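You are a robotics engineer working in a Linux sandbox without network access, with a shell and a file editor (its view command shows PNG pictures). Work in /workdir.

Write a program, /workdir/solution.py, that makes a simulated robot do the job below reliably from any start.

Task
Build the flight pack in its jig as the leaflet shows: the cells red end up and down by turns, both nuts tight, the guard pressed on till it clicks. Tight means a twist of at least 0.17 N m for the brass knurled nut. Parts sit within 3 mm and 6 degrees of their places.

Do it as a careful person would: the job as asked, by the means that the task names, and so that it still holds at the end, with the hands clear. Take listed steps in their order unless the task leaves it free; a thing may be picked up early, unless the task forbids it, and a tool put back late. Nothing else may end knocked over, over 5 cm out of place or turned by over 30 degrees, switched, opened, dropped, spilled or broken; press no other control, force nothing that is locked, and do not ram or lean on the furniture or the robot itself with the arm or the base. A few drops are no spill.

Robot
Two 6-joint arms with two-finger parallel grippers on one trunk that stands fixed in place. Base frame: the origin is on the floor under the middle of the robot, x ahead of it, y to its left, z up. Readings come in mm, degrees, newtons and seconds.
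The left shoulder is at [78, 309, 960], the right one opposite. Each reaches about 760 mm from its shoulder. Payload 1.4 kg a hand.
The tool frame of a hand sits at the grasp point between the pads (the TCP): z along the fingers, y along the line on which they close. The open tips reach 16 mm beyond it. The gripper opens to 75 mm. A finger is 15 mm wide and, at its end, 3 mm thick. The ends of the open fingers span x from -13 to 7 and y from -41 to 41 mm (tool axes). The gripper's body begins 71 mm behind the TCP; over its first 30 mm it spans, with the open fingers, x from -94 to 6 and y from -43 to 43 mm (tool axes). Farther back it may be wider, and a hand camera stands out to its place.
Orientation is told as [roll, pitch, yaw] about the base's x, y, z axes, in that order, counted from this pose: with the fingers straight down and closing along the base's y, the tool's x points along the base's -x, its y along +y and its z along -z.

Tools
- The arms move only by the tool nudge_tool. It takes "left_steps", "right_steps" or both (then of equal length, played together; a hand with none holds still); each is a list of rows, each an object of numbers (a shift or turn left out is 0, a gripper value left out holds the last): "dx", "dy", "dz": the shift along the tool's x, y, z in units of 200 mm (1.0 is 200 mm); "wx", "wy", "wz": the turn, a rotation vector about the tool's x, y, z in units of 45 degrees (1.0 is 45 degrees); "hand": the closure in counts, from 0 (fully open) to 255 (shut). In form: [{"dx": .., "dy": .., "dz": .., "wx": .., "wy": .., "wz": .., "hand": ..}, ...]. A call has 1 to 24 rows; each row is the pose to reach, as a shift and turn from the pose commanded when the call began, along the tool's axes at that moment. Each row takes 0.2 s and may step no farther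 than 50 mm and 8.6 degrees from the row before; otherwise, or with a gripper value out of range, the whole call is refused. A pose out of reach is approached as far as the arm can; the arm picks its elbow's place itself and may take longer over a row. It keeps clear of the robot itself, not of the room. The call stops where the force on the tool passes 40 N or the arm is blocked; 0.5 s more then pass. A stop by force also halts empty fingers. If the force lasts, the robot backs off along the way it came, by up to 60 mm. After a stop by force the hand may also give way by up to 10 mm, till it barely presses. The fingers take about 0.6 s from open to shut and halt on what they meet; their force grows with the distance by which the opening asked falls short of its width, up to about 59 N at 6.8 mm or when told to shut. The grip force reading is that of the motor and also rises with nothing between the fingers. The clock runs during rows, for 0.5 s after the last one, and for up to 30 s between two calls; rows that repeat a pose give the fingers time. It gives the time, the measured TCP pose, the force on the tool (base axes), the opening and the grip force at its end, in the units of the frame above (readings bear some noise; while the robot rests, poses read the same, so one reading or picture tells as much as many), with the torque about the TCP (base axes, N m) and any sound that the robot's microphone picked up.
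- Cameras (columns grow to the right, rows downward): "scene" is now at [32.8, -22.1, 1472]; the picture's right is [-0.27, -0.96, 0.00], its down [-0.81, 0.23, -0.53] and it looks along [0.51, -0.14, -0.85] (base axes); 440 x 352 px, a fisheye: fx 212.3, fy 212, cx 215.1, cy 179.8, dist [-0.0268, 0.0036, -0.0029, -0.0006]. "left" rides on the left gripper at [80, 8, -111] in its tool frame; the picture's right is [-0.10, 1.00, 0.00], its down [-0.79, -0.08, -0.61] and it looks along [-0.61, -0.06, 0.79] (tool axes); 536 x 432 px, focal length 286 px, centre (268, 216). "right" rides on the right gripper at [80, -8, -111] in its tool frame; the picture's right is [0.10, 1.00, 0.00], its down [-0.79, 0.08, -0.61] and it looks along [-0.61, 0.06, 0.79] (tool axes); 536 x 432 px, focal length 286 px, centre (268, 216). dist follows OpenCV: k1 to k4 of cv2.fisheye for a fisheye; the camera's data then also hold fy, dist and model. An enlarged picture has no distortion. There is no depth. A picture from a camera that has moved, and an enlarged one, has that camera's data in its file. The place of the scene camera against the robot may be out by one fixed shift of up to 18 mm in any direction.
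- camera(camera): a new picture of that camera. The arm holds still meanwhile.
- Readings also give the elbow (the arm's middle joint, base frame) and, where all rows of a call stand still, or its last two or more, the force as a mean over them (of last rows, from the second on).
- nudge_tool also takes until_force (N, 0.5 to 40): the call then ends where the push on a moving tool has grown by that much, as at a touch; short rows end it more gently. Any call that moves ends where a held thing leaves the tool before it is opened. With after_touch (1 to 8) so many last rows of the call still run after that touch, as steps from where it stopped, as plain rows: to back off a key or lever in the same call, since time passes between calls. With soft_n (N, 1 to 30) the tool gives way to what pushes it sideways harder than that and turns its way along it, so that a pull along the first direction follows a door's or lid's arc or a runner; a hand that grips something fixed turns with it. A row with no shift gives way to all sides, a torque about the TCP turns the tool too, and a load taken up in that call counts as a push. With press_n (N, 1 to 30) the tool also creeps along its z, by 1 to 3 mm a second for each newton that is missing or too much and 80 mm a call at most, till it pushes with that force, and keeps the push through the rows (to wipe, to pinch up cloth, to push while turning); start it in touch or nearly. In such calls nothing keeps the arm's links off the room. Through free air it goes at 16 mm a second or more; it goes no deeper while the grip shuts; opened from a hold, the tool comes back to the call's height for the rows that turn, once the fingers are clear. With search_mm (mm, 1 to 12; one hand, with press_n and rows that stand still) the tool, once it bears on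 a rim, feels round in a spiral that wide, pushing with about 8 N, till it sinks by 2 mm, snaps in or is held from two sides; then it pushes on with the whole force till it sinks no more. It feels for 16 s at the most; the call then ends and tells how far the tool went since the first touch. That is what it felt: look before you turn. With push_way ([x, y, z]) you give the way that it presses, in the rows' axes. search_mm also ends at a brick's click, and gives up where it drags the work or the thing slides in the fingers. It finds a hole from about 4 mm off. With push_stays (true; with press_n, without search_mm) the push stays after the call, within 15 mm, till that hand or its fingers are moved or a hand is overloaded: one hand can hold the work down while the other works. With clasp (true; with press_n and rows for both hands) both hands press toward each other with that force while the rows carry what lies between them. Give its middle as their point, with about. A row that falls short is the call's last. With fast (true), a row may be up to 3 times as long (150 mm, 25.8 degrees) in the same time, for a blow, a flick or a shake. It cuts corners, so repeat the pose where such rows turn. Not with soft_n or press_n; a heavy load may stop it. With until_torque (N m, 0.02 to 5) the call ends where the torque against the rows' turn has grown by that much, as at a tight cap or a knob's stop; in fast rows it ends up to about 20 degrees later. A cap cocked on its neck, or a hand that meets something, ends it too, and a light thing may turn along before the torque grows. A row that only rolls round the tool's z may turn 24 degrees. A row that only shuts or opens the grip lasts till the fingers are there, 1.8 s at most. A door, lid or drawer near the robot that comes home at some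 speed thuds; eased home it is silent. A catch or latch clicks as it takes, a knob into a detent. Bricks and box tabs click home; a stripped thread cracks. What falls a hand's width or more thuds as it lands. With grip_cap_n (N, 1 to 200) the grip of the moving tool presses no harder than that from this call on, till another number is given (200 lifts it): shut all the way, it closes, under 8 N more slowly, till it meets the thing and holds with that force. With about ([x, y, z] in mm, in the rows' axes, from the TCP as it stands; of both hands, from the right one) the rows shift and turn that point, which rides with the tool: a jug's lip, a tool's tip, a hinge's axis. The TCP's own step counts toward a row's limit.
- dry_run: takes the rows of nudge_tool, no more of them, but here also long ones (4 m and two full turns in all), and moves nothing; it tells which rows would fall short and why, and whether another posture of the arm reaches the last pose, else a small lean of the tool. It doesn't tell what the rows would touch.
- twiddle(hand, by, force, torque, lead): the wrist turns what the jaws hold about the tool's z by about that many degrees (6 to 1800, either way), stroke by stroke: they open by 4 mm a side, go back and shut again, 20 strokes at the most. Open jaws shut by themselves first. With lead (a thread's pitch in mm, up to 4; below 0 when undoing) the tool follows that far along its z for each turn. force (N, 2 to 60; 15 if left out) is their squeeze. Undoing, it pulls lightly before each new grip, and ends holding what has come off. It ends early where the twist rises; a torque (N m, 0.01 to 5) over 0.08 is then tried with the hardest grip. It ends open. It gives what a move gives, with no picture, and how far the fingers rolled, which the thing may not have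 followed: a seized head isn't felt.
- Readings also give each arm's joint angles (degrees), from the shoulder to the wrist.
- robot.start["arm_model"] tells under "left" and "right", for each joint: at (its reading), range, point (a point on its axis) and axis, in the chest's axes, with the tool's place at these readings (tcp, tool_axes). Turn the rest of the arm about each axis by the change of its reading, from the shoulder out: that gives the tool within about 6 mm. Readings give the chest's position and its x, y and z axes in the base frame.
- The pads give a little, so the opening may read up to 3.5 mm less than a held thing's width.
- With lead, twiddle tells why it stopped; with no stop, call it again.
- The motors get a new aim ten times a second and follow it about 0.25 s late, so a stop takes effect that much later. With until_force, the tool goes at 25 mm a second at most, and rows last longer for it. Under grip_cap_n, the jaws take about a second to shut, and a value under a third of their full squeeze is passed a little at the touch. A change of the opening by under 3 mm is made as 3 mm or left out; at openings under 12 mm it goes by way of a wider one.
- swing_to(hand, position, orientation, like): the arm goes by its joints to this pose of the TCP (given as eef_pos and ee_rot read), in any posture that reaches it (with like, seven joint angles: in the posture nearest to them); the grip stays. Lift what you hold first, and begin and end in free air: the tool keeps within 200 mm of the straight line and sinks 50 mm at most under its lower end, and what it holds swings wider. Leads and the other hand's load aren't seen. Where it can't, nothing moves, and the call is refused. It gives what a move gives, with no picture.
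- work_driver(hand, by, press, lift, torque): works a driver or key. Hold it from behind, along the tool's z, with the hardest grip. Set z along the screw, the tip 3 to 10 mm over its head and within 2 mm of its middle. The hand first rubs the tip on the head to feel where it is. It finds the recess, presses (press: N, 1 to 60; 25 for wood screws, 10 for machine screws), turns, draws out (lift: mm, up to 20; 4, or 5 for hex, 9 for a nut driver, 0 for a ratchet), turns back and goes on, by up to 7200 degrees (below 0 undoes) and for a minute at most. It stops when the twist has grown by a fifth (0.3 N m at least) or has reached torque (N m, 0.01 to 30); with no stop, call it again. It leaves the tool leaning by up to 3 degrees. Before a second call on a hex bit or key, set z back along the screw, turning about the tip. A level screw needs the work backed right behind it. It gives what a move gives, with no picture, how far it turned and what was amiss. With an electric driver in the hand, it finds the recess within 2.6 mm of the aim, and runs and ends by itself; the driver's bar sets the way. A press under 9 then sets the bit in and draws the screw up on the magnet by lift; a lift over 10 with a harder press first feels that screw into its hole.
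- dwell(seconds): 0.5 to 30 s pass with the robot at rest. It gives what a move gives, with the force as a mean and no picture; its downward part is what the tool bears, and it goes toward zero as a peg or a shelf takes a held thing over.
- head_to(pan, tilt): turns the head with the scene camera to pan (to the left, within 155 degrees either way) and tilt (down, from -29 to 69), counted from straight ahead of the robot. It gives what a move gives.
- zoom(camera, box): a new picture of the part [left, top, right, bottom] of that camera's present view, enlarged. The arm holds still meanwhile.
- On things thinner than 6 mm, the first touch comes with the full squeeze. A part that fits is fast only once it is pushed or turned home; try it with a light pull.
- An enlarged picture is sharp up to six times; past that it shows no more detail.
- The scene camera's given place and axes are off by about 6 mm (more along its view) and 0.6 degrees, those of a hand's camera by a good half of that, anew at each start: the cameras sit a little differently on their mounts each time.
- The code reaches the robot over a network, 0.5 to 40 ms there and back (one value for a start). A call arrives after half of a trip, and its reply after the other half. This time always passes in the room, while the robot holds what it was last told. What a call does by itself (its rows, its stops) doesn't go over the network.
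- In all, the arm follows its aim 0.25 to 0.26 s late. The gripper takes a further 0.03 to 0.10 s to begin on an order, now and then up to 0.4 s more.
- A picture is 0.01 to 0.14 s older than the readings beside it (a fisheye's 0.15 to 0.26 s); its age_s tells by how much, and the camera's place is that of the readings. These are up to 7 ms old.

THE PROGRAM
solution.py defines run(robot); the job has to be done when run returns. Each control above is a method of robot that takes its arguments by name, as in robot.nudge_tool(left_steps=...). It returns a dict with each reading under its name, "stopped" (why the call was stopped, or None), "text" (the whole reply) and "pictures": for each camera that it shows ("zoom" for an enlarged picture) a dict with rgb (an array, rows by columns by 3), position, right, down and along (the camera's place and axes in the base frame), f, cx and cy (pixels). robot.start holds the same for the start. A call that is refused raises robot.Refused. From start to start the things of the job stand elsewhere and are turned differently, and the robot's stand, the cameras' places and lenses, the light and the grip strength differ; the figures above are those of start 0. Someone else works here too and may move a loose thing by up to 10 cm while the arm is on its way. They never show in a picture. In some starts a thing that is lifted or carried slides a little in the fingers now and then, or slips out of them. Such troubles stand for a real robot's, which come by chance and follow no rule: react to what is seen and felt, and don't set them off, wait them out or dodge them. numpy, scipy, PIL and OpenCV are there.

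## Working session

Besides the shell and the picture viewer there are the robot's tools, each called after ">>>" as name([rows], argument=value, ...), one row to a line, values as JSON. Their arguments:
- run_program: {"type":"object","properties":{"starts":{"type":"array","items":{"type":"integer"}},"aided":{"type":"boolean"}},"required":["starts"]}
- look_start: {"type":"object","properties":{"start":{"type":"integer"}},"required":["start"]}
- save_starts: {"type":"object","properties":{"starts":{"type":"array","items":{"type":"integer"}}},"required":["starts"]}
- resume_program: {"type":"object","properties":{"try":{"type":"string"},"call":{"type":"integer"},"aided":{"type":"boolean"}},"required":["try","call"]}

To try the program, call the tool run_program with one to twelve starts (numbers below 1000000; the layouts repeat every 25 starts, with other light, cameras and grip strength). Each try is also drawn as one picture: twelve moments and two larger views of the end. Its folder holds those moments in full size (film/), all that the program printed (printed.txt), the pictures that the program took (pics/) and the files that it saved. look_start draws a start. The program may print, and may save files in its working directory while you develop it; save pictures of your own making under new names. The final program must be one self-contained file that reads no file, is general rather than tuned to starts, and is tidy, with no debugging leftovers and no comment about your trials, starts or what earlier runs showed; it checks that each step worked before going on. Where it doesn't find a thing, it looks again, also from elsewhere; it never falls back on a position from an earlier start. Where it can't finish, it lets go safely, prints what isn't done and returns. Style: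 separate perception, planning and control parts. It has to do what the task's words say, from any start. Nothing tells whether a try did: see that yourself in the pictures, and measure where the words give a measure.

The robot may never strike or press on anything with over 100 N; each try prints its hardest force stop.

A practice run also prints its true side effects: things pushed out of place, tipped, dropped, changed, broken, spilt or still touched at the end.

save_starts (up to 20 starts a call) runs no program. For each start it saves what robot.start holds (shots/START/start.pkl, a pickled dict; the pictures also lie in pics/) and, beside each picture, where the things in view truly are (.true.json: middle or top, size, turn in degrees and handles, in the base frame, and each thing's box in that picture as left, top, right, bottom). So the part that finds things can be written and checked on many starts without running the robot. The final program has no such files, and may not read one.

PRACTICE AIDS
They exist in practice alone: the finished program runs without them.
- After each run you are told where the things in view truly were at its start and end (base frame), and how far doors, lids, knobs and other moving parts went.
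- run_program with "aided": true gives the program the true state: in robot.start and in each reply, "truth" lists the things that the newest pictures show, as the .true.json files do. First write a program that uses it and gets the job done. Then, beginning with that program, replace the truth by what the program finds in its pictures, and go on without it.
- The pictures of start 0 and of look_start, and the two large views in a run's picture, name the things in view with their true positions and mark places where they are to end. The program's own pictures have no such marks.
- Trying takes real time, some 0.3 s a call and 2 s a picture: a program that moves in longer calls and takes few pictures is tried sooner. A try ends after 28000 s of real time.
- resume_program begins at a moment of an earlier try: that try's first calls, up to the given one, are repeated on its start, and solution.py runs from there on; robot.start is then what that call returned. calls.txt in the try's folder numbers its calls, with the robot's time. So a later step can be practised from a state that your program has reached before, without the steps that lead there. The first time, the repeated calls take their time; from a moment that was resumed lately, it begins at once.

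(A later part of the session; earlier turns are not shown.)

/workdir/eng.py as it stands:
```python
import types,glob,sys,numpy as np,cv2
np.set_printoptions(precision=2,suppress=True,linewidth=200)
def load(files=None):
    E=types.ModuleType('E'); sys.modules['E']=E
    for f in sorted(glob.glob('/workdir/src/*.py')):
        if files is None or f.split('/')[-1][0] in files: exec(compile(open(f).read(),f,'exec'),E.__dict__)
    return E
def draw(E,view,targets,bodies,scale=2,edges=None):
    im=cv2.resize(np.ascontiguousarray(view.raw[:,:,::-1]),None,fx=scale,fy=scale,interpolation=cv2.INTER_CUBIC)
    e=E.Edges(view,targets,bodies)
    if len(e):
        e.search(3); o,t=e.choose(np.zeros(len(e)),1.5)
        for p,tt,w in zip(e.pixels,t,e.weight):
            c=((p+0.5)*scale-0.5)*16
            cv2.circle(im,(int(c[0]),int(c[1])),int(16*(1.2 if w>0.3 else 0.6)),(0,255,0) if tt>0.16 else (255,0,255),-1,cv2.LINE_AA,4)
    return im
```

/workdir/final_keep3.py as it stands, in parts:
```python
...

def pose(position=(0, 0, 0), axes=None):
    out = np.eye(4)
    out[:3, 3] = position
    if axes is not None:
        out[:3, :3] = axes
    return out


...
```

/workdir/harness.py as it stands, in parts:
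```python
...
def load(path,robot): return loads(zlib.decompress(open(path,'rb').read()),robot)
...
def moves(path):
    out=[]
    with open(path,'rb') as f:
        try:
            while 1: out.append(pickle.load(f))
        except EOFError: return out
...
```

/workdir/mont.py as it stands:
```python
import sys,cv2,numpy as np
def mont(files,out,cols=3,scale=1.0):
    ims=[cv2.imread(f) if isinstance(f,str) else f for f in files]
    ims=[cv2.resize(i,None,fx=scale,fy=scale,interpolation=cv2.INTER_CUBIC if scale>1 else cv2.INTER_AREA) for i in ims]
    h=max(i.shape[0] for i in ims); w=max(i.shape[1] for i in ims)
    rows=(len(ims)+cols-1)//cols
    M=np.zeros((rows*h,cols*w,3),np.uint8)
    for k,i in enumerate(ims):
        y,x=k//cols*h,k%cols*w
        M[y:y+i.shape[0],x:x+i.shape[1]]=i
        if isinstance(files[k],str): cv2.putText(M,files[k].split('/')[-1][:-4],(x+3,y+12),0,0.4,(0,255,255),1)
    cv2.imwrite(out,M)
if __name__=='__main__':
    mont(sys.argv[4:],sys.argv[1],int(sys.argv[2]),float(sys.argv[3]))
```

```bash
cd /workdir; cp final_keep3.py solution.py; for s in 1 11; do echo "=== $s"; sed -n '/MESS/,$p' runs/056_start$s/trace.txt | grep -v -E "^(observe|TRUTH|align|swing|rock|place_)" | cut -c1-190; done
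```

```text
=== 1
MESS guard[450, 281, 747] y97 t0 VIA [371.0 263.0] l 17.1 (l50 y-82 rm19 op18) (l-39 y84 rm39 op18) x0 t90
review 155 guard[450, 281, 747] y97 t0 ['0.25 t0', '0.17 t90'] T[446, 288, 747] y-82 t0
locate [153-158 t211] guard[450, 281, 747] y98 t0 T[446, 288, 747] y-82 t0
grasp [149-166 t223] guard w 12.9 miss [-0.5 1.2 0.8 0.0 -0.0 0.3]
review 185 guard[372, 269, 750] y-149 t89 ['0.24 t90', '0.21 t0'] T[367, 277, 750] y-132 t90
locate [183-188 t246] guard[372, 270, 750] y-78 t89 T[367, 277, 750] y-132 t90
put_down [169-188 t246]
MESS guard[372, 270, 750] y-78 t89 VIA [399.0 -242.0] l 7.2 (l-40 y-95 rm39 op12) (l49 y-66 rm20 op18) x0 t179
review 192 guard[372, 270, 750] y-78 t89 ['0.38 t89', '0.26 t0'] T[367, 277, 750] y-132 t90
locate [190-195 t260] guard[372, 270, 750] y118 t90 T[367, 277, 750] y-132 t90
grasp [188-212 t281] guard w 12.9 miss [0.7 -0.7 -1.1 -0.3 -1.4 0.1]
review 232 guard[398, -239, 747] y112 t179 ['0.25 t179', '0.11 t0'] T[396, -231, 747] y-67 t180
locate [230-235 t306] guard[398, -236, 747] y112 t179 T[396, -231, 747] y-67 t180
put_down [215-235 t306]
MESSED guard[398, -236, 747] y112 t179 T[396, -231, 747] y-67 t180
back_off [235-239 t324]
back_off [239-239 t324]
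take_stock [243-251 t324] 16 ['spacer[458, -318, 745] y89 t0', 'cover[401, -88, 745] y-68 t0', 'nut[432, 65, 747] y0 t0', 'nut[417, 187, 747] y0 t0', 'guard[399, -238, 747] y114 t0'] TRUTH [
look_round [251-251 t324]
== fill guard 12 ck 251
next_move [251-251 t324] guard[399, -238, 747] y114 t0 -> r 1.3 (l19 y24 rm48 op17) (l20 y0 rm19 op17) x0 real 507
review 255 guard[399, -238, 747] y114 t0 ['0.45 t0', '0.19 t89'] T[396, -231, 747] y-67 t180
locate [253-258] RAISED Surprise('the guard lies another way round than it seemed')
grasp [251-258] RAISED Surprise('the guard lies another way round than it seemed')
## PRINT guard: the guard lies another way round than it seemed
== fill guard 12 ck 258
next_move [258-258 t339] guard[398, -238, 747] y113 t178 VIA [392.0 -415.0] r 15.2 (l49 y-66 rm20 op18) (l-40 y-92 rm24 op18) x0 real 527
review 262 guard[398, -238, 747] y113 t178 ['0.35 t179', '0.19 t0'] T[396, -231, 747] y-67 t180
locate [260-265 t351] guard[398, -236, 747] y113 t180 T[396, -231, 747] y-67 t180
grasp [258-276 t364] guard w 12.8 miss [0.3 0.7 -0.4 -0.1 -0.0 -0.2]
review 295 guard[390, -405, 750] y144 t90 ['0.32 t90', '0.24 t0'] T[388, -397, 750] y-92 t90
locate [293-298 t388] guard[390, -404, 750] y-55 t89 T[388, -397, 750] y-92 t90
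put_down [279-298 t388]
== fill guard 12 ck 298
next_move [298-298 t388] guard[390, -404, 750] y-55 t89 -> r 5.1 (l49 y-92 rm22 op18) (l-40 y-90 rm19 op18) x0 real 622
review 302 guard[390, -416, 747] y87 t90 ['0.25 t90', '0.48 t90'] T[388, -397, 750] y-92 t90
locate [300-302] RAISED Surprise('the guard lies another way round than it seemed')
grasp [298-302] RAISED Surprise('the guard lies another way round than it seemed')
## PRINT guard: the guard lies another way round than it seemed
== fill guard 12 ck 302
next_move [302-302 t399] guard[390, -416, 747] y87 t90 VIA [485.0 -468.0] r 14.2 (l0 y-2 rm36 op17) (l0 y65 rm23 op17) x0 real 636
review 306 guard[390, -407, 750] y-80 t89 ['0.20 t89', '0.62 t89'] T[388, -397, 750] y-92 t90
locate [304-306] RAISED Surprise('the guard lies another way round than it seemed')
grasp [302-306] RAISED Surprise('the guard lies another way round than it seemed')
## PRINT guard: the guard lies another way round than it seemed
== fill guard 12 ck 319
next_move [319-319 t446] guard[390, -407, 750] y-80 t89 -> r 6.9 (l-34 y-91 rm28 op18) (l55 y89 rm23 op18) x0 real 712
review 323 guard[390, -407, 750] y-80 t89 ['0.26 t89', '0.27 t90'] T[388, -397, 750] y-92 t90
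locate [321-326 t454] guard[390, -404, 750] y153 t90 T[388, -397, 750] y-92 t90
grasp [319-333 t464] guard w 12.9 miss [0.6 -0.1 0.6 0.2 0.1 -0.1]
bring [336-343 t484]  [0.4 1.2 16.8 0.6 -0.0 -0.1] F [-0.5 -0.1 0.2]
engage [343-507] RAISED Trouble('the guard does not enter its seat')
## PRINT guard: the guard does not enter its seat
back_off [507-507 t588]
back_off [507-512] RAISED Trouble('no place to put the guard down')
regroup [507-512] RAISED Trouble('no place to put the guard down')
## PRINT guard: no place to put the guard down
back_off [512-512 t593]
back_off [512-517] RAISED Trouble('no place to put the guard down')
regroup [512-517] RAISED Trouble('no place to put the guard down')
## PRINT guard: no place to put the guard down
back_off [517-517 t598]
back_off [517-522] RAISED Trouble('no place to put the guard down')
regroup [517-522] RAISED Trouble('no place to put the guard down')
## PRINT guard: no place to put the guard down
back_off [522-522 t603]
review 542 guard[391, -223, 750] y33 t89 ['0.37 t89', '0.36 t89'] T[389, -216, 750] y89 t90
locate [540-545 t627] guard[392, -223, 750] y-52 t89 T[389, -216, 750] y89 t90
put_down [527-545 t627]
back_off [522-547 t638]
take_stock [551-559 t638] 16 ['spacer[458, -318, 745] y89 t0', 'cover[408, -88, 745] y-68 t0', 'nut[417, 187, 747] y0 t0', 'nut[432, 65, 747] y0 t0', 'guard[392, -223, 750] y71 t89'] TRUTH [
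look_round [559-559 t638]
=== 11
MESS guard[523, 454, 747] y131 t0 VIA [326.0 134.0] l 11.6 (l19 y41 rm26 op17) (l20 y63 rm18 op17) x0 t0
review 149 guard[523, 454, 747] y131 t0 ['0.38 t0', '0.17 t89'] T[528, 459, 747] y144 t0
locate [147-152 t225] guard[523, 454, 747] y136 t0 T[528, 459, 747] y144 t0
grasp [145-160 t237] guard w 20.2 miss [0.5 1.0 -0.7 2.5 -0.2 6.2]
review 179 guard[323, 136, 747] y153 t0 ['0.46 t0', '0.17 t89'] T[330, 141, 747] y151 t0
locate [177-182 t261] guard[323, 136, 747] y151 t0 T[330, 141, 747] y151 t0
put_down [163-182 t261]
MESS guard[323, 136, 747] y151 t0 VIA [364.0 -195.0] l 7.4 (l-39 y-118 rm38 op17) (l50 y-78 rm32 op17) x0 t90
review 187 guard[323, 136, 747] y151 t0 ['0.21 t0', '0.09 t89'] T[330, 141, 747] y151 t0
locate [185-190 t278] guard[324, 136, 747] y150 t0 T[330, 141, 747] y151 t0
grasp [182-208 t305] guard w 19.9 miss [2.5 2.7 -4.6 -0.2 0.5 -0.5]
review 231 guard[361, -189, 747] y-168 t89 ['0.10 t90', '0.13 t90'] T[371, -182, 747] y-169 t90
locate [229-234 t336] guard[364, -187, 747] y-169 t89 T[371, -182, 747] y-169 t90
put_down [211-234 t336]
MESS guard[364, -187, 747] y-169 t89 VIA [341.0 35.0] r 2.2 (l0 y-79 rm25 op17) (l0 y12 rm23 op17) x0 t90
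review 240 guard[364, -187, 747] y-169 t89 ['0.45 t90', '0.29 t0'] T[371, -182, 747] y-169 t90
locate [238-243 t357] guard[364, -187, 747] y-169 t90 T[371, -182, 747] y-169 t90
grasp [234-251 t368] guard w 20.2 miss [-0.1 0.6 -1.0 -0.1 -0.1 -0.1]
review 270 guard[332, 31, 747] y-77 t89 ['0.45 t90', '0.27 t0'] T[338, 36, 747] y-78 t90
locate [268-273 t392] guard[332, 31, 747] y-77 t89 T[338, 36, 747] y-78 t90
put_down [254-273 t392]
MESSED guard[332, 31, 747] y-77 t89 T[338, 36, 747] y-78 t90
back_off [273-273 t392]
back_off [273-277 t410]
take_stock [281-289 t410] 16 ['spacer[413, -139, 745] y89 t0', 'cover[610, -148, 745] y-57 t0', 'nut[429, 214, 747] y0 t0', 'nut[340, 263, 747] y0 t0', 'guard[331, 31, 747] y100 t0'] TRUTH [
look_round [289-289 t410]
== fill guard 12 ck 289
next_move [289-289 t410] guard[331, 31, 747] y100 t0 -> l 0.9 (l14 y10 rm40 op17) (l15 y0 rm21 op17) x0 real 606
review 293 guard[331, 31, 747] y100 t0 ['0.22 t0', '0.11 t90'] T[338, 36, 747] y-78 t90
locate [291-296 t428] guard[333, 31, 747] y102 t0 T[338, 36, 747] y-78 t90
grasp [289-304 t441] guard w 20.2 miss [-0.2 -0.1 -0.5 -0.0 0.1 0.1]
bring [307-312 t452]  [-0.4 -1.4 11.0 -0.2 0.1 -0.0] F [-1.6 0.9 -0.9]
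engage [312-440] RAISED Trouble('the guard does not enter its seat')
## PRINT guard: the guard does not enter its seat
review 460 guard[398, 23, 747] y35 t90 ['0.06 t90', '0.16 t90'] T[405, 28, 747] y-77 t90
locate [458-460] RAISED Surprise('the guard lies another way round than it seemed')
put_down [445-460] RAISED Surprise('the guard lies another way round than it seemed')
back_off [440-460] RAISED Surprise('the guard lies another way round than it seemed')
regroup [440-460] RAISED Surprise('the guard lies another way round than it seemed')
## PRINT guard: the guard lies another way round than it seemed
back_off [460-464 t583]
back_off [464-464 t583]
take_stock [468-476 t583] 16 ['spacer[413, -139, 745] y-90 t0', 'cover[610, -148, 745] y-57 t0', 'nut[429, 214, 747] y0 t0', 'nut[340, 263, 747] y0 t0', 'guard[398, 23, 747] y102 t90'] TRUTH
look_round [476-476 t583]
== fill guard 12 ck 488
next_move [488-488 t617] guard[398, 23, 747] y102 t90 VIA [334.0 -131.0] r 14.5 (l14 y12 rm27 op17) (l14 y51 rm48 op17) x0 real 1040
review 491 guard[398, 23, 747] y102 t90 ['0.34 t90', '0.16 t90'] T[405, 28, 747] y-77 t90
locate [489-494] RAISED Surprise('the guard lies another way round than it seemed')
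grasp [488-494] RAISED Surprise('the guard lies another way round than it seemed')
## PRINT guard: the guard lies another way round than it seemed
== fill guard 12 ck 494
next_move [494-494 t632] guard[399, 23, 746] y103 t1 -> l 0.9 (l13 y13 rm30 op17) (l14 y0 rm20 op17) x0 real 1058
review 500 guard[399, 23, 746] y103 t1 ['0.34 t0', '0.18 t89'] T[405, 28, 747] y-77 t90
locate [498-503 t655] guard[400, 23, 747] y103 t0 T[405, 28, 747] y-77 t90
grasp [494-510 t666] guard w 20.2 miss [-0.7 -1.2 -0.0 0.1 -0.1 0.1]
bring [513-518 t678]  [-0.3 -1.3 14.1 -0.3 -0.1 -0.0] F [0.0 -0.4 -0.1]
```

```bash
cd /workdir; for s in 8 16; do echo "=== $s"; sed -n '/MESS/,$p' runs/056_start$s/trace.txt | grep -v -E "^(observe|TRUTH|align|swing|rock|place_|back_off|take_stock|lower|bring)" | cut -c1-150 | uniq | head -62; done; sed -n '/MESS/,$p' runs/056_start16/trace.txt | grep -B8 -m1 "left the jig" | cut -c1-200
```

```text
=== 8
MESS nut[436, 185, 746] y0 t0 VIA [364.0 370.0] l 15.5 (l49 y19 rm38 op18) (l-39 y80 rm23 op18) x0 t89
review 109 nut[436, 185, 746] y0 t0 ['0.30 t0', '0.17 t179'] T[442, 181, 746] y58 t0
locate [107-112 t168] nut[437, 185, 747] y0 t0 T[442, 181, 746] y58 t0
grasp [105-119 t179] nut w 21.6 miss [0.1 -0.4 -0.2 0.1 -0.1 -0.2]
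review 138 nut[364, 376, 752] y168 t90 ['0.39 t90', '0.14 t89'] T[368, 373, 751] y170 t90
locate [136-141 t204] nut[361, 376, 752] y80 t89 T[368, 373, 751] y170 t90
put_down [122-141 t204]
MESS nut[361, 376, 752] y80 t89 VIA [451.0 -144.0] l 7.6 (l-40 y-100 rm33 op18) (l49 y-63 rm29 op18) x0 t180
review 146 nut[361, 376, 752] y80 t89 ['0.34 t89', '0.18 t89'] T[368, 373, 751] y170 t90
locate [144-149 t220] nut[360, 376, 752] y79 t90 T[368, 373, 751] y170 t90
grasp [141-160 t236] nut w 20.2 miss [0.1 1.3 -1.1 -0.3 -1.2 -0.1]
review 181 nut[450, -142, 747] y-63 t179 ['0.31 t179', '0.13 t0'] T[455, -146, 747] y-86 t179
locate [179-184 t263] nut[450, -142, 747] y-63 t179 T[455, -146, 747] y-86 t179
put_down [163-184 t263]
MESSED nut[450, -142, 747] y-63 t179 T[455, -146, 747] y-86 t179
look_round [201-201 t282]
== fill nut 10 ck 201
next_move [201-201 t282] nut[449, -142, 747] y0 t179 VIA [358.0 -39.0] l 17.0 (l49 y-10 rm23 op18) (l-40 y-139 rm17 op18) x0 real 420
review 205 nut[449, -142, 747] y0 t179 ['0.15 t179', '0.18 t0'] T[455, -146, 747] y-86 t179
locate [203-208 t304] nut[451, -142, 747] y0 t180 T[455, -146, 747] y-86 t179
grasp [201-217 t317] nut w 20.2 miss [-1.3 0.6 0.1 0.1 0.3 0.1]
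review 238 nut[362, -32, 752] y-48 t89 ['0.33 t90', '0.17 t89'] T[368, -36, 751] y131 t90
locate [236-241 t345] nut[362, -32, 752] y-139 t90 T[368, -36, 751] y131 t90
put_down [220-241 t345]
== fill nut 10 ck 241
next_move [241-241 t345] nut[362, -32, 752] y-139 t90 -> l 5.7 (l40 y-139 rm12 op18) (l-50 y-119 rm28 op18) x0 real 499
review 245 nut[362, -32, 752] y-139 t90 ['0.39 t89', '0.27 t89'] T[368, -36, 751] y131 t90
locate [243-248 t357] nut[362, -32, 752] y-139 t90 T[368, -36, 751] y131 t90
grasp [241-256 t368] nut w 20.6 miss [0.1 0.2 0.2 -0.4 -0.0 -0.4]
engage [265-296 t400]  [-0.1 -0.7 1.8 0.1 0.4 -0.1] F [-1.4 0.3 -0.1]
slide_home [296-300 t402] True [-0.2 0.2 0.9 -0.1 0.4 -0.2] F [-2.2 0.7 2.3]
MESS nut[422, 254, 747] y0 t0 VIA [401.0 325.0] l 4.6 (l49 y40 rm38 op18) (l-40 y-118 rm21 op18) x0 t90
review 310 nut[422, 254, 747] y0 t0 ['0.42 t0', '0.18 t179'] T[429, 250, 746] y-98 t0
locate [308-313 t419] nut[422, 254, 747] y0 t0 T[429, 250, 746] y-98 t0
grasp [306-321 t432] nut w 21.8 miss [-0.1 -0.2 -0.3 0.1 0.0 0.2]
review 340 nut[394, 322, 752] y-26 t90 ['0.43 t89', '0.19 t89'] T[404, 316, 751] y152 t90
locate [338-343 t457] nut[397, 320, 752] y62 t90 T[404, 316, 751] y152 t90
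put_down [324-343 t457]
MESSED nut[397, 320, 752] y62 t90 T[404, 316, 751] y152 t90
look_round [359-359 t474]
== fill nut 11 ck 359
next_move [359-359 t474] nut[397, 319, 752] y-28 t89 -> l 4.9 (l49 y61 rm39 op18) (l-40 y-139 rm19 op18) x0 real 791
review 363 nut[397, 319, 752] y-28 t89 ['0.20 t89', '0.25 t89'] T[404, 316, 751] y152 t90
locate [361-366 t493] nut[398, 319, 752] y-26 t89 T[404, 316, 751] y152 t90
grasp [359-373 t504] nut w 20.4 miss [0.6 -0.5 -0.7 -0.3 0.2 0.4]
engage [382-401 t532]  [-0.1 -0.2 -0.4 -1.5 0.4 -0.3] F [-2.6 3.4 0.0]
slide_home [401-405 t534] True [-0.1 -0.7 -0.2 -1.0 0.4 -0.1] F [-0.7 -1.3 1.5]
=== 16
MESS nut[384, 288, 747] y0 t0 VIA [338.0 100.0] l 15.5 (l49 y70 rm25 op18) (l-40 y59 rm37 op18) x0 t89
review 88 nut[384, 288, 747] y0 t0 ['0.18 t0', '0.11 t179'] T[383, 279, 746] y-89 t0
locate [86-91 t144] nut[384, 288, 747] y0 t0 T[383, 279, 746] y-89 t0
grasp [84-100 t158] nut w 20.5 miss [-1.6 0.0 0.2 0.0 0.0 0.1]
review 120 nut[339, 107, 752] y-30 t89 ['0.35 t90', '0.18 t89'] T[339, 100, 751] y-31 t90
locate [118-123 t182] nut[340, 108, 752] y-30 t90 T[339, 100, 751] y-31 t90
put_down [103-123 t182]
MESS nut[340, 108, 752] y-30 t90 VIA [340.0 131.0] l 7.6 (l-39 y-120 rm34 op18) (l50 y-97 rm35 op18) x0 t180
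review 128 nut[340, 108, 752] y-30 t90 ['0.31 t89', '0.13 t89'] T[339, 100, 751] y-31 t90
locate [126-131 t198] nut[340, 108, 752] y-30 t89 T[339, 100, 751] y-31 t90
grasp [123-141 t212] nut w 20.1 miss [-0.3 -0.1 -1.6 0.6 -1.0 -0.1]
review 160 nut[335, 134, 747] y-7 t180 ['0.23 t179', '0.05 t90'] T[336, 125, 747] y60 t179
locate [158-163 t235] nut[336, 134, 747] y-7 t180 T[336, 125, 747] y60 t179
put_down [144-163 t235]
MESSED nut[336, 134, 747] y-7 t180 T[336, 125, 747] y60 t179
look_round [180-180 t253]
== fill nut 10 ck 180
next_move [180-180 t253] nut[335, 133, 747] y0 t0 -> l 0.3 (l0 y0 rm41 op18) (l0 y79 rm24 op18) x0 real 385
review 184 nut[336, 133, 747] y0 t179 ['0.15 t0', '0.21 t179'] T[336, 125, 747] y60 t179
locate [182-184] RAISED Surprise('the nut lies another way round than it seemed')
grasp [180-184] RAISED Surprise('the nut lies another way round than it seemed')
## PRINT nut: the nut lies another way round than it seemed
== fill nut 10 ck 184
next_move [184-184 t272] nut[336, 133, 747] y0 t179 VIA [384.0 -186.0] r 15.9 (l49 y50 rm43 op18) (l-39 y-77 rm39 op18) x0 real 397
review 190 nut[336, 133, 747] y0 t179 ['0.27 t179', '0.07 t89'] T[336, 125, 747] y60 t179
locate [188-193 t294] nut[336, 134, 747] y0 t179 T[336, 125, 747] y60 t179
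grasp [184-202 t307] nut w 21.4 miss [-0.2 0.2 -0.6 0.0 0.0 0.1]
review 222 nut[381, -179, 752] y-167 t89 ['0.31 t90', '0.15 t90'] T[381, -187, 751] y13 t90
locate [220-225 t335] nut[380, -179, 752] y-167 t90 T[381, -187, 751] y13 t90
put_down [205-225 t335]
== fill nut 10 ck 225
next_move [225-225 t335] nut[380, -179, 752] y-167 t90 -> l 4.9 (l50 y-77 rm31 op18) (l-39 y-130 rm19 op18) x0 real 481
review 231 nut[380, -179, 752] y-167 t90 ['0.24 t90', '0.17 t90'] T[381, -187, 751] y13 t90
locate [229-234 t355] nut[380, -180, 752] y-167 t89 T[381, -187, 751] y13 t90
grasp [225-241 t365] nut w 20.5 miss [0.5 -0.8 0.6 0.0 0.1 -0.1]
engage [250-281 t395]  [-0.1 -0.6 2.2 -1.2 0.3 -0.2] F [0.5 0.8 0.0]
slide_home [281-285 t396] True [-0.2 0.1 -0.1 0.5 0.1 0.3] F [-1.0 -1.4 3.4]
MESS nut[342, 380, 747] y0 t0 VIA [336.0 310.0] l 15.3 (l49 y69 rm27 op18) (l-39 y-54 rm22 op18) x0 t89
review 296 nut[342, 380, 747] y0 t0 ['0.19 t0', '0.08 t179'] T[341, 372, 746] y-67 t0
locate [294-299 t419] nut[342, 380, 747] y0 t0 T[341, 372, 746] y-67 t0
grasp [291-306 t430] nut w 21.8 miss [-0.2 -0.5 -0.3 0.0 0.1 -0.1]
review 325 nut[338, 305, 752] y-144 t89 ['0.28 t89', '0.14 t89'] T[340, 300, 751] y-142 t90
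locate [323-328 t456] nut[341, 308, 752] y-142 t90 T[340, 300, 751] y-142 t90
put_down [309-328 t456]
MESS nut[341, 308, 752] y-142 t90 VIA [340.0 131.0] l 7.6 (l-39 y127 rm23 op18) (l49 y-97 rm35 op18) x0 t179
review 333 nut[341, 308, 752] y-142 t90 ['0.31 t90', '0.16 t89'] T[340, 300, 751] y-142 t90
locate [331-336 t474] nut[341, 308, 752] y-142 t89 T[340, 300, 751] y-142 t90
grasp [328-354 t498] nut w 20.1 miss [0.9 1.2 -0.8 -0.3 -1.4 -0.4]
review 374 nut[335, 132, 747] y-7 t179 ['0.24 t179', '0.06 t0'] T[336, 123, 747] y61 t179
locate [372-377 t528] nut[336, 131, 747] y-7 t179 T[336, 123, 747] y61 t179
put_down [357-377 t528]
MESSED nut[336, 131, 747] y-7 t179 T[336, 123, 747] y61 t179
regroup [377-382] RAISED Trouble('the shell has left the jig')
## PRINT nut: the shell has left the jig
regroup [382-383] RAISED Trouble('the shell has left the jig')
## PRINT nut: the shell has left the jig
regroup [383-384] RAISED Trouble('the shell has left the jig')
## PRINT nut: the shell has left the jig
regroup [384-385] RAISED Trouble('the shell has left the jig')
## PRINT nut: the shell has left the jig
regroup [385-386] RAISED Trouble('the shell has left the jig')
## PRINT nut: the shell has left the jig
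swing [368-369 t524]  [-5.1 0.1 -1.0 0.3 1.3 -0.2] F [-1.0 0.4 3.6]
review 374 nut[335, 132, 747] y-7 t179 ['0.24 t179', '0.06 t0'] T[336, 123, 747] y61 t179
observe [374-377 t528] nut sup 0.64/220 tool [0.3 0.4 0.2 0.0 0.0 -0.1] part [0.5 0.1 0.3 -0.6 -0.2 0.0] worst 0.05/221 shell
locate [372-377 t528] nut[336, 131, 747] y-7 t179 T[336, 123, 747] y61 t179
put_down [357-377 t528]
MESSED nut[336, 131, 747] y-7 t179 T[336, 123, 747] y61 t179
back_off [377-381 t547]
back_off [381-381 t547]
regroup [377-382] RAISED Trouble('the shell has left the jig')
```

```bash
cd /workdir; sed -n '/MESS nut.341, 308/,/MESSED/p' runs/056_start16/trace.txt | cut -c1-170; grep '^!!' runs/056_start16/trace.txt; ls runs/056_start16/o03[3-7]*.jpg; python3 - <<'E'
import sys; sys.path.insert(0,'/workdir')
from harness import *
import glob
for n,name,k,r,note in moves('runs/056_start16/moves.pkl'):
    if 327<=n<=372: print(n,name,len(k.get('left_steps',[])),np.array(r['left_eef_pos']),np.array(r['left_ee_rot']),np.array(r['left_contact_force']),np.array(r['left_joint angles']))
fs=sorted(glob.glob('runs/056_start16/o03[2-7]*.jpg'))
mont([cv2.imread(f)[:,:980] for f in fs][:12],'/tmp/m1.png',3,0.5); print(fs)
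E
sed -n '/^def row_marks/,/^# =====/p' src/i_plan.py; grep -n "def outermost" -A12 src/h_kin.py
```

```text
MESS nut[341, 308, 752] y-142 t90 VIA [340.0 131.0] l 7.6 (l-39 y127 rm23 op18) (l49 y-97 rm35 op18) x0 t179
review 333 nut[341, 308, 752] y-142 t90 ['0.31 t90', '0.16 t89'] T[340, 300, 751] y-142 t90
observe [333-336 t474] nut sup 0.77/189 tool [0.0 -0.3 -1.2 0.1 0.6 0.1] part [-0.6 1.2 -0.1 -0.3 0.1 0.0] worst 0.89/110 cell
locate [331-336 t474] nut[341, 308, 752] y-142 t89 T[340, 300, 751] y-142 t90
observe [338-340 t481] nut sup 0.64/154 tool [-0.3 0.1 0.9 0.1 0.2 0.1] part [0.4 0.0 -0.2 -0.0 -0.1 0.0] worst 0.96/68 rack
observe [345-347 t490] nut sup 0.65/159 tool [-0.4 -0.4 1.0 0.1 0.1 -0.0] part [0.2 0.0 -0.2 -0.0 0.0 0.0] worst 0.94/56 rack
observe [351-353 t497] nut sup 0.71/163 tool [-0.2 0.0 0.3 0.0 0.1 0.0] part [0.1 0.0 -0.0 0.0 0.0 0.0] worst 0.86/56 rack
grasp [328-354 t498] nut w 20.1 miss [0.9 1.2 -0.8 -0.3 -1.4 -0.4]
observe [355-357 t501] nut sup 0.73/116 tool [0.2 -0.4 0.6 -0.0 0.1 0.0] part [1.2 -0.3 -0.0 -0.3 -0.1 -0.0] worst 0.78/41 cell
observe [360-363 t515] nut sup 0.66/161 tool [0.3 1.0 0.2 -0.0 0.2 -0.1] part [0.1 -0.3 0.1 0.8 -0.1 0.0] worst 0.05/333 shell
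observe [364-367 t518] nut sup 0.71/159 tool [-0.1 0.0 0.3 -0.0 -0.0 -0.2] part [-0.1 0.6 -0.0 -0.4 0.2 -0.0] worst 0.05/360 shell
swing [368-369 t524]  [-5.1 0.1 -1.0 0.3 1.3 -0.2] F [-1.0 0.4 3.6]
review 374 nut[335, 132, 747] y-7 t179 ['0.24 t179', '0.06 t0'] T[336, 123, 747] y61 t179
observe [374-377 t528] nut sup 0.64/220 tool [0.3 0.4 0.2 0.0 0.0 -0.1] part [0.5 0.1 0.3 -0.6 -0.2 0.0] worst 0.05/221 shell
locate [372-377 t528] nut[336, 131, 747] y-7 t179 T[336, 123, 747] y61 t179
put_down [357-377 t528]
MESSED nut[336, 131, 747] y-7 t179 T[336, 123, 747] y61 t179
runs/056_start16/o0336.jpg
runs/056_start16/o0340.jpg
runs/056_start16/o0347.jpg
runs/056_start16/o0353.jpg
runs/056_start16/o0357.jpg
runs/056_start16/o0363.jpg
runs/056_start16/o0367.jpg
runs/056_start16/o0377.jpg
329 nudge_tool 24 [256.1 274.2 787.3] [-3.0 16.2 39.2] [ 1.7 -0.5 -1.3] [ -8.1  22.5   0.0 132.8  37.2  79.1  30.3]
330 nudge_tool 24 [325.1 309.4 792.0] [ -7.3  40.9 120.8] [ 0.3 -0.2  1.1] [-34.4  23.8   0.0 152.2  -2.4  49.0  91.5]
331 nudge_tool 5 [325.2 307.8 791.6] [ -7.3  41.0 120.6] [-0.1 -0.1 -1.6] [-34.2  23.9   0.0 152.2  -2.7  48.9  91.6]
337 nudge_tool 10 [329.2 312.1 778.0] [ -9.5  41.3 118.9] [0.6 0.4 0.0] [-34.7  28.9   0.0 151.7  -8.2  48.4  90.8]
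338 nudge_tool 5 [327.7 310.5 778.1] [ -8.6  41.5 119.5] [ 0.2 -0.2  0.1] [-34.6  28.9   0.0 151.7  -7.5  48.3  90.8]
341 nudge_tool 10 [325.6 309.4 767.9] [ -7.9  41.5 120.1] [-3.2 -1.2  5.8] [-34.7  32.0   0.0 151.7 -10.1  48.3  90.9]
342 nudge_tool 5 [325.4 308.8 767.2] [ -7.9  41.1 120.0] [-2.8 -0.4  6.0] [-34.4  31.9   0.0 151.7 -10.2  48.7  90.9]
343 nudge_tool 5 [325.9 309.1 766.3] [ -7.7  40.6 120.3] [-1.5 -0.1  5.1] [-34.2  31.7   0.0 151.8 -10.3  49.3  91.5]
344 nudge_tool 5 [325.8 309.0 766.0] [ -7.8  40.5 120.1] [-1.9  0.5  4.4] [-34.1  31.7   0.0 151.9 -10.4  49.4  91.5]
345 nudge_tool 5 [325.8 309.0 766.0] [ -7.8  40.5 120.2] [-1.3 -0.7  3.4] [-34.1  31.7   0.0 151.9 -10.5  49.4  91.5]
348 nudge_tool 5 [326.4 308.9 765.6] [ -7.6  40.3 120.5] [-3.2 -0.3  6.6] [-33.9  31.7   0.0 151.9 -10.7  49.6  92.0]
349 nudge_tool 5 [326.4 309.0 765.6] [ -7.6  40.3 120.5] [-2.1  0.0  6.0] [-33.9  31.7   0.0 151.9 -10.7  49.6  92.0]
350 nudge_tool 5 [326.4 309.1 765.6] [ -7.6  40.3 120.5] [-2.9 -0.8  5.9] [-33.9  31.7   0.0 151.9 -10.7  49.6  92.0]
351 nudge_tool 5 [326.4 308.9 765.8] [ -7.7  40.3 120.5] [-1.6 -0.6  4.1] [-33.9  31.6   0.0 151.9 -10.7  49.6  92.0]
354 nudge_tool 1 [326.8 309.2 765.9] [ -7.9  40.3 120.3] [-0.2 -0.1  1.4] [-33.9  31.6   0.0 151.9 -10.8  49.6  92.0]
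355 nudge_tool 13 [327.3 309.4 798.0] [ -8.1  40.3 120.2] [-0.7  0.0  1.5] [-33.9  21.6   0.0 152.3  -1.4  49.6  92.1]
358 nudge_tool 24 [302.7 225.3 804.6] [-45.9   2.4  23.9] [-0.9 -0.5 -0.1] [-12.8  19.1   0.0 144.5   7.4  44.7  15.8]
359 nudge_tool 24 [327.4 150.6 799.5] [-12.5 -50.8 -74.1] [-2.3 -0.1  0.1] [  9.3  19.9   0.0 136.2  12.4  39.0 -65.2]
360 nudge_tool 13 [341.6 122.9 790.5] [  10.7  -52.5 -107.3] [-0.4  0.3 -0.6] [ 13.8  23.9   0.0 134.0   9.2  37.9 -81.9]
364 nudge_tool 10 [343.9 123.1 776.4] [  11.7  -52.9 -108.0] [ 0.1 -0.3 -0.3] [ 13.5  27.0   0.0 134.5   5.0  37.4 -81.9]
368 nudge_tool 9 [343.0 123.1 768.6] [  11.1  -52.9 -107.6] [ 0.5  0.1 -0.3] [ 13.6  28.7   0.0 134.5   3.6  37.4 -81.9]
369 nudge_tool 8 [338.1 123.6 761.3] [   9.0  -53.0 -105.9] [-1.0  0.4  3.6] [ 13.7  30.2   0.0 134.6   3.4  37.4 -81.9]
370 nudge_tool 2 [338.7 123.8 761.9] [   9.1  -53.0 -106.0] [-0.6  0.4  0.4] [ 13.6  30.0   0.0 134.5   3.5  37.4 -81.9]
371 nudge_tool 1 [332.9 123.9 762.1] [   6.4  -53.5 -103.8] [-0.2  0.2  1.5] [ 13.6  30.0   0.0 134.5   5.1  36.9 -81.8]
372 nudge_tool 13 [332.6 123.7 792.9] [   6.5  -53.6 -103.9] [ 0.6 -0.1 -1.3] [ 13.7  23.5   0.0 133.9  12.0  36.9 -81.6]
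['runs/056_start16/o0328.jpg', 'runs/056_start16/o0336.jpg', 'runs/056_start16/o0340.jpg', 'runs/056_start16/o0347.jpg', 'runs/056_start16/o0353.jpg', 'runs/056_start16/o0357.jpg', 'runs/056_start16/o0363.jpg', 'runs/056_start16/o0367.jpg', 'runs/056_start16/o0377.jpg']
def row_marks(route):
    """After how many rows each posture of a route is reached."""
    return np.r_[0, np.cumsum(np.abs(np.diff(route, axis=0) / ROW_SPAN).max(1) + 1e-6)]


class Router:
    """Finds postures that take an arm, with its fingers at that opening, clear of everything."""

    GAP, MOST_SHORTFALL = 20.0, 12.0
    LEAST_SHOULDER = -12 * DEG
    LEVERS = np.array([500, 500, 450, 300, 260, 130])
    SWING_FIRST = np.array([0.85, 0.15, 0.15, 0.15, 0.5, 0.5])
    EXITS = [(0, 0, 60), (0, 0, 30), (-50, 0, 20)]

    def __init__(self, arm, scene, opening=None):
        self.arm, self.kin, self.around = arm, arm.kin, Surroundings(scene, [arm.held])
        self.opening = arm.opening if opening is None else opening

    def raised(self, q, level, tuck):
        """The posture with the elbow bent further and the shoulder tipped back till all is above a level."""
        held, limits = self.arm.held, self.kin.limits
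        for lift in np.arange(0, 50, 2) * DEG:
            out = q + np.array([0, -lift - tuck / 2, tuck, lift - tuck / 2, 0, 0])
            out[2] += min(0, out[1] - self.LEAST_SHOULDER)
            out[1] = max(out[1], self.LEAST_SHOULDER)
            out = np.clip(out, limits[:, 0] + LEAST_ROOM, limits[:, 1] - LEAST_ROOM)
            tool = self.kin.forward(out)
            lowest = lowest_corner(tool, TIP_CORNERS)
            if held is not None:
                lowest = min(lowest, lowest_corner(tool @ held.local, held.shape.corners))
            if lowest >= TABLE_Z + level:
                break
        return out

    def arches(self, start, goal):
        """Ways between two postures, the shortest first: direct, and over several levels."""
        routes = [[start, goal]]
        for level, tucks in itertools.product((45, 75, 105, 130, 160, 200), ((0, 0), (20, 0), (0, 20), (35, 35))):
            first, last = (self.raised(q, level, tuck * DEG) for q, tuck in zip((start, goal), tucks))
            inner, outer = sorted((first, last), key=lambda q: q[1])
            corner = inner + (outer - inner) * self.SWING_FIRST
            routes += [[start, first, last, goal], [start, first, corner, last, goal]]
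        return sorted(routes, key=lambda route: row_marks(route)[-1])

    def shortfall(self, route, limit, growth=0.2):
        """How much the clearance along a route falls short of what is wanted, which grows away from its ends."""
        lengths = np.r_[0, np.cumsum(np.abs(np.diff(route, axis=0) * self.LEVERS).sum(1) + 1e-6)]
        along = np.linspace(0, lengths[-1], int(lengths[-1] / 14) + 2)
        track = np.c_[route, [self.arm.error_at(q) for q in route]]
        track = np.array([np.interp(along, lengths, column) for column in track.T]).T
        walls = self.around.wrist(self.arm, track[:, :6])
        if walls.min() < min(walls[0], walls[-1], self.GAP) - 4:
            return np.inf

        def gap(k):
            tool = displaced(self.kin.forward(track[k, :6]), track[k, 6:])
            return self.around.travel(tool, self.opening, self.arm.held)

        wanted = np.minimum(np.minimum(gap(0) + growth * along, gap(-1) + growth * along[::-1]) - 3, self.GAP)
        shortfall = 0.0
        for k in np.argsort(np.arange(len(along)) % 6, kind='stable'):
            shortfall = max(shortfall, wanted[k] - gap(k))
            if shortfall > limit:
                break
        return shortfall

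    def exits(self, q):
        """A posture itself and those that straight moves lead to, each with the shortfall on the way."""
        found = [(q, 0.0)]
        for shift in self.EXITS:
            out, room = self.kin.solve(shifted(self.kin.forward(q), shift))
            found += [(out, 3 * self.shortfall([q, out], np.inf, 0))] if room > 2 * DEG else []
        return found

    def plan(self, goal):
        """The most direct route with room enough; in tight places it begins or ends with a straight move."""
        best, limit = None, self.MOST_SHORTFALL
        for pair in itertools.product(self.exits(self.arm.q), self.exits(goal)):
            ends, shortfalls = zip(*pair)
            for route in self.arches(*ends) if limit > max(4, *shortfalls) else []:
                shortfall = max(self.shortfall(route, limit), *shortfalls)
                if shortfall < limit:
                    best, limit = [*route, goal], shortfall
                if limit <= max(shortfalls):
                    break
        if best is None:
            raise Trouble('no clear way for the arm')
        return best
84:    def outermost(self, q):
85-        """For one or many postures, the spot under whichever of the wrist's two motors lies farther out."""
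86-        swing, pitch = self.signs[0] * q[..., 0], q[..., 1:4].sum(-1) - np.pi
87-        reach = (self.shoulder[0] + self.upper * np.sin(q[..., 1])
88-                 - self.fore * np.cos(q[..., 1] + q[..., 2] + self.fore_angle)
89-                 + np.maximum(0, self.motor * np.cos(pitch) - self.link * np.sin(pitch)))
90-        return self.base + reach[..., None] * np.stack([np.cos(swing), np.sin(swing), 0 * swing], -1)
91-
92-    def fused(self, angles, tool):
93-        """The posture that suits both the rounded joint readings and the rounded pose reading."""
94-        scale = 1 / spread(0.1, 0.04)
95-        j = self.jacobian(angles) * scale[:, None]
96-        miss = displacement(self.forward(angles), tool) * scale
```

View /tmp/m1.png

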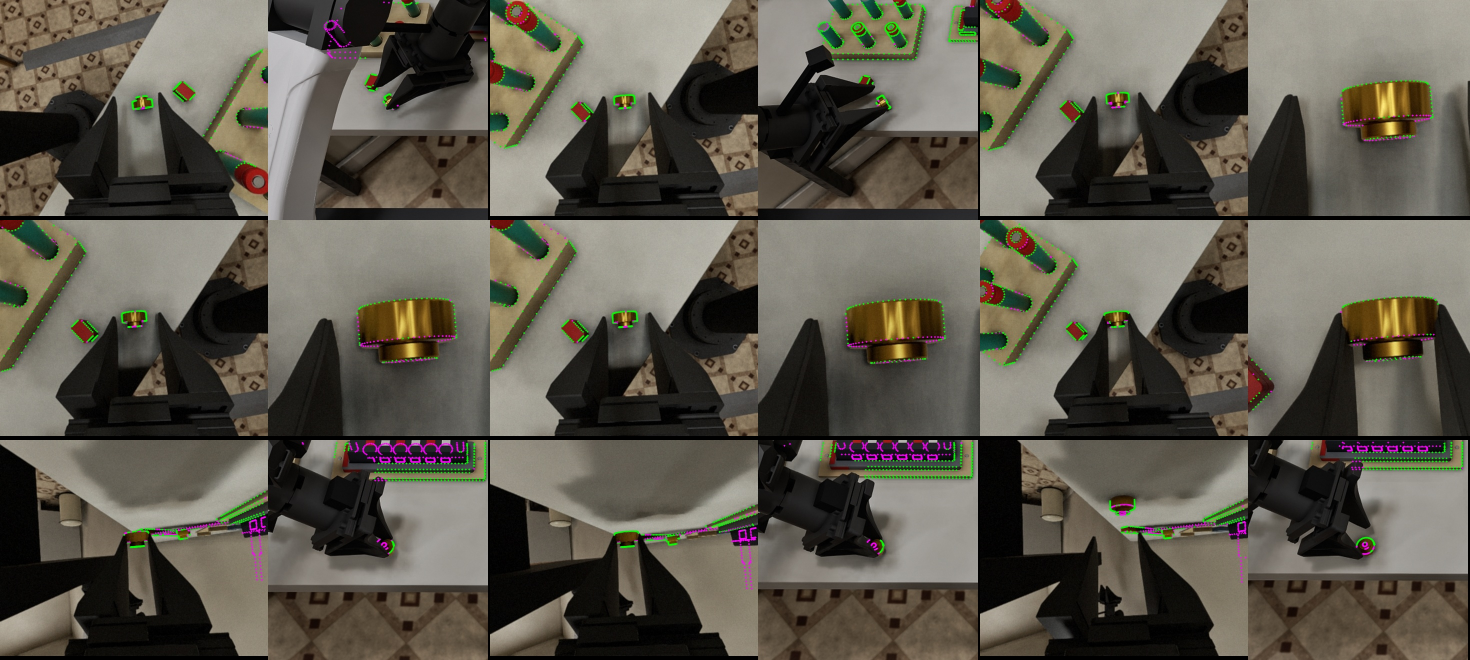

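```bash
cd /workdir; sed -n '/slide_home .281/,/MESS nut.341, 308/p' runs/056_start16/trace.txt | grep observe | cut -c1-170; ls runs/056_start16/film; python3 - <<'E'
import sys; sys.path.insert(0,'/workdir')
from harness import *
import glob,json
for n,name,k,r,note in moves('runs/056_start16/moves.pkl'):
    if 284<=n<=295 or 308<=n<=313: print(n,r['time_s'],len(k.get('left_steps',[])),np.array(r['left_eef_pos']),np.array(r['left_ee_rot']),np.array(r['left_contact_force']),np.array(r['left_joint angles']))
fs=sorted(glob.glob('runs/056_start16/pics/*.png'),key=lambda f:int(f.split('/')[-1].split('_')[0]))
fs=[f for f in fs if int(f.split('/')[-1].split('_')[0])>=284 and json.load(open(f[:-3]+'json'))['position'][2]>1400]
ims=[cv2.resize(cv2.imread(f)[60:260,100:420] if 'film' in f else cv2.imread(f),(440,352)) for f in fs[:9]+fs[-2:]]
for im,f in zip(ims,fs[:9]+fs[-2:]): cv2.putText(im,f.split('/')[-1],(5,20),0,0.7,(0,255,255),2)
fl=sorted(glob.glob('runs/056_start16/film/*'))[-4:]
ims+=[cv2.resize(cv2.imread(f),(440,352)) for f in fl]
mont(ims,'/tmp/m1.png',5,0.7)
E
```

```text
observe [288-291 t402] nut sup 0.71/40 tool [-0.3 -0.3 -0.1 -0.1 0.1 -0.0] part [-0.3 -0.4 0.0 0.1 -0.1 0.0] worst 0.39/59 cell
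observe [296-299 t419] nut sup 0.69/196 tool [-0.5 -1.2 -0.8 -0.1 0.3 0.2] part [-0.6 -0.3 0.4 0.1 0.3 0.0] worst 0.53/76 cell
observe [300-302 t426] nut sup 0.67/184 tool [0.2 -0.5 -0.3 -0.1 -0.0 0.0] part [0.4 0.4 0.0 0.0 0.0 0.0] worst 0.98/43 cell
observe [303-305 t429] nut sup 0.75/145 tool [-0.1 -0.0 0.1 -0.0 0.0 0.1] part [0.0 0.2 -0.0 0.0 0.0 0.0] worst 0.82/48 rack
observe [307-309 t433] nut sup 0.77/94 tool [0.0 -0.4 -0.3 0.0 -0.0 -0.0] part [0.4 -0.4 0.2 0.0 0.2 -0.0] worst 0.84/49 rack
observe [311-314 t444] nut sup 0.65/114 tool [2.0 -1.7 -1.2 -0.3 -0.4 0.1] part [0.0 -0.0 -0.0 -0.1 -0.1 -0.0] worst 0.61/81 rack
observe [315-318 t446] nut sup 0.62/112 tool [0.2 -0.5 -0.0 0.1 0.0 -0.1] part [-0.0 -0.1 0.0 0.0 -0.1 0.0] worst 0.53/77 rack
observe [325-328 t456] nut sup 0.72/175 tool [0.0 -0.0 -0.1 0.0 -0.0 0.0] part [-3.1 0.2 -0.9 0.3 -2.6 -0.0] worst 0.59/72 rack
00_0s.png
01_22s.png
02_48s.png
03_82s.png
04_107s.png
05_141s.png
06_182s.png
07_235s.png
08_297s.png
09_374s.png
10_472s.png
11_548s.png
286 397.8 2 [483.8 168.6 848.9] [   2.0   39.9 -130.9] [-1.0  1.1  1.4] [ 35.5  39.0   0.0  99.4  34.6 129.4 -98.6]
287 398.7 1 [484.1 168.9 849.1] [   2.0   39.9 -130.8] [-0.8  0.2  0.3] [ 35.5  39.0   0.0  99.4  34.6 129.4 -98.6]
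288 401.9 13 [483.2 169.7 878.7] [   1.6   39.9 -131.1] [-0.6  1.1 -0.3] [ 35.4  35.5   0.0  97.5  40.3 129.5 -98.6]
292 412.4 24 [304.8 323.1 875.9] [ 37.5 -31.8  -2.8] [ 0.8 -1.3 -0.3] [ 20.2  -6.6   0.0 144.3  24.5 134.9  21.0]
293 417.7 24 [327.0 364.0 781.5] [  0.1 -49.4  68.3] [-1.2  0.5  1.0] [  6.6  15.3   0.0 149.5  -1.5 137.2  67.6]
294 419.2 4 [332.4 362.2 784.2] [ -0.6 -49.5  68.6] [-0.3 -0.2 -1.0] [  6.9  15.1   0.0 148.7  -1.0 137.2  67.7]
310 439.0 24 [283.5 315.3 802.5] [ 24.1  21.2 -22.9] [-1.7  1.6  0.3] [ 16.5  30.5   0.0 121.8  46.1 116.3  -6.6]
311 443.5 20 [342.9 281.4 777.0] [ -1.2  35.4 -56.4] [0.1 0.2 0.3] [ 19.4  52.8   0.0  92.9  64.5 109.4 -31.3]
```

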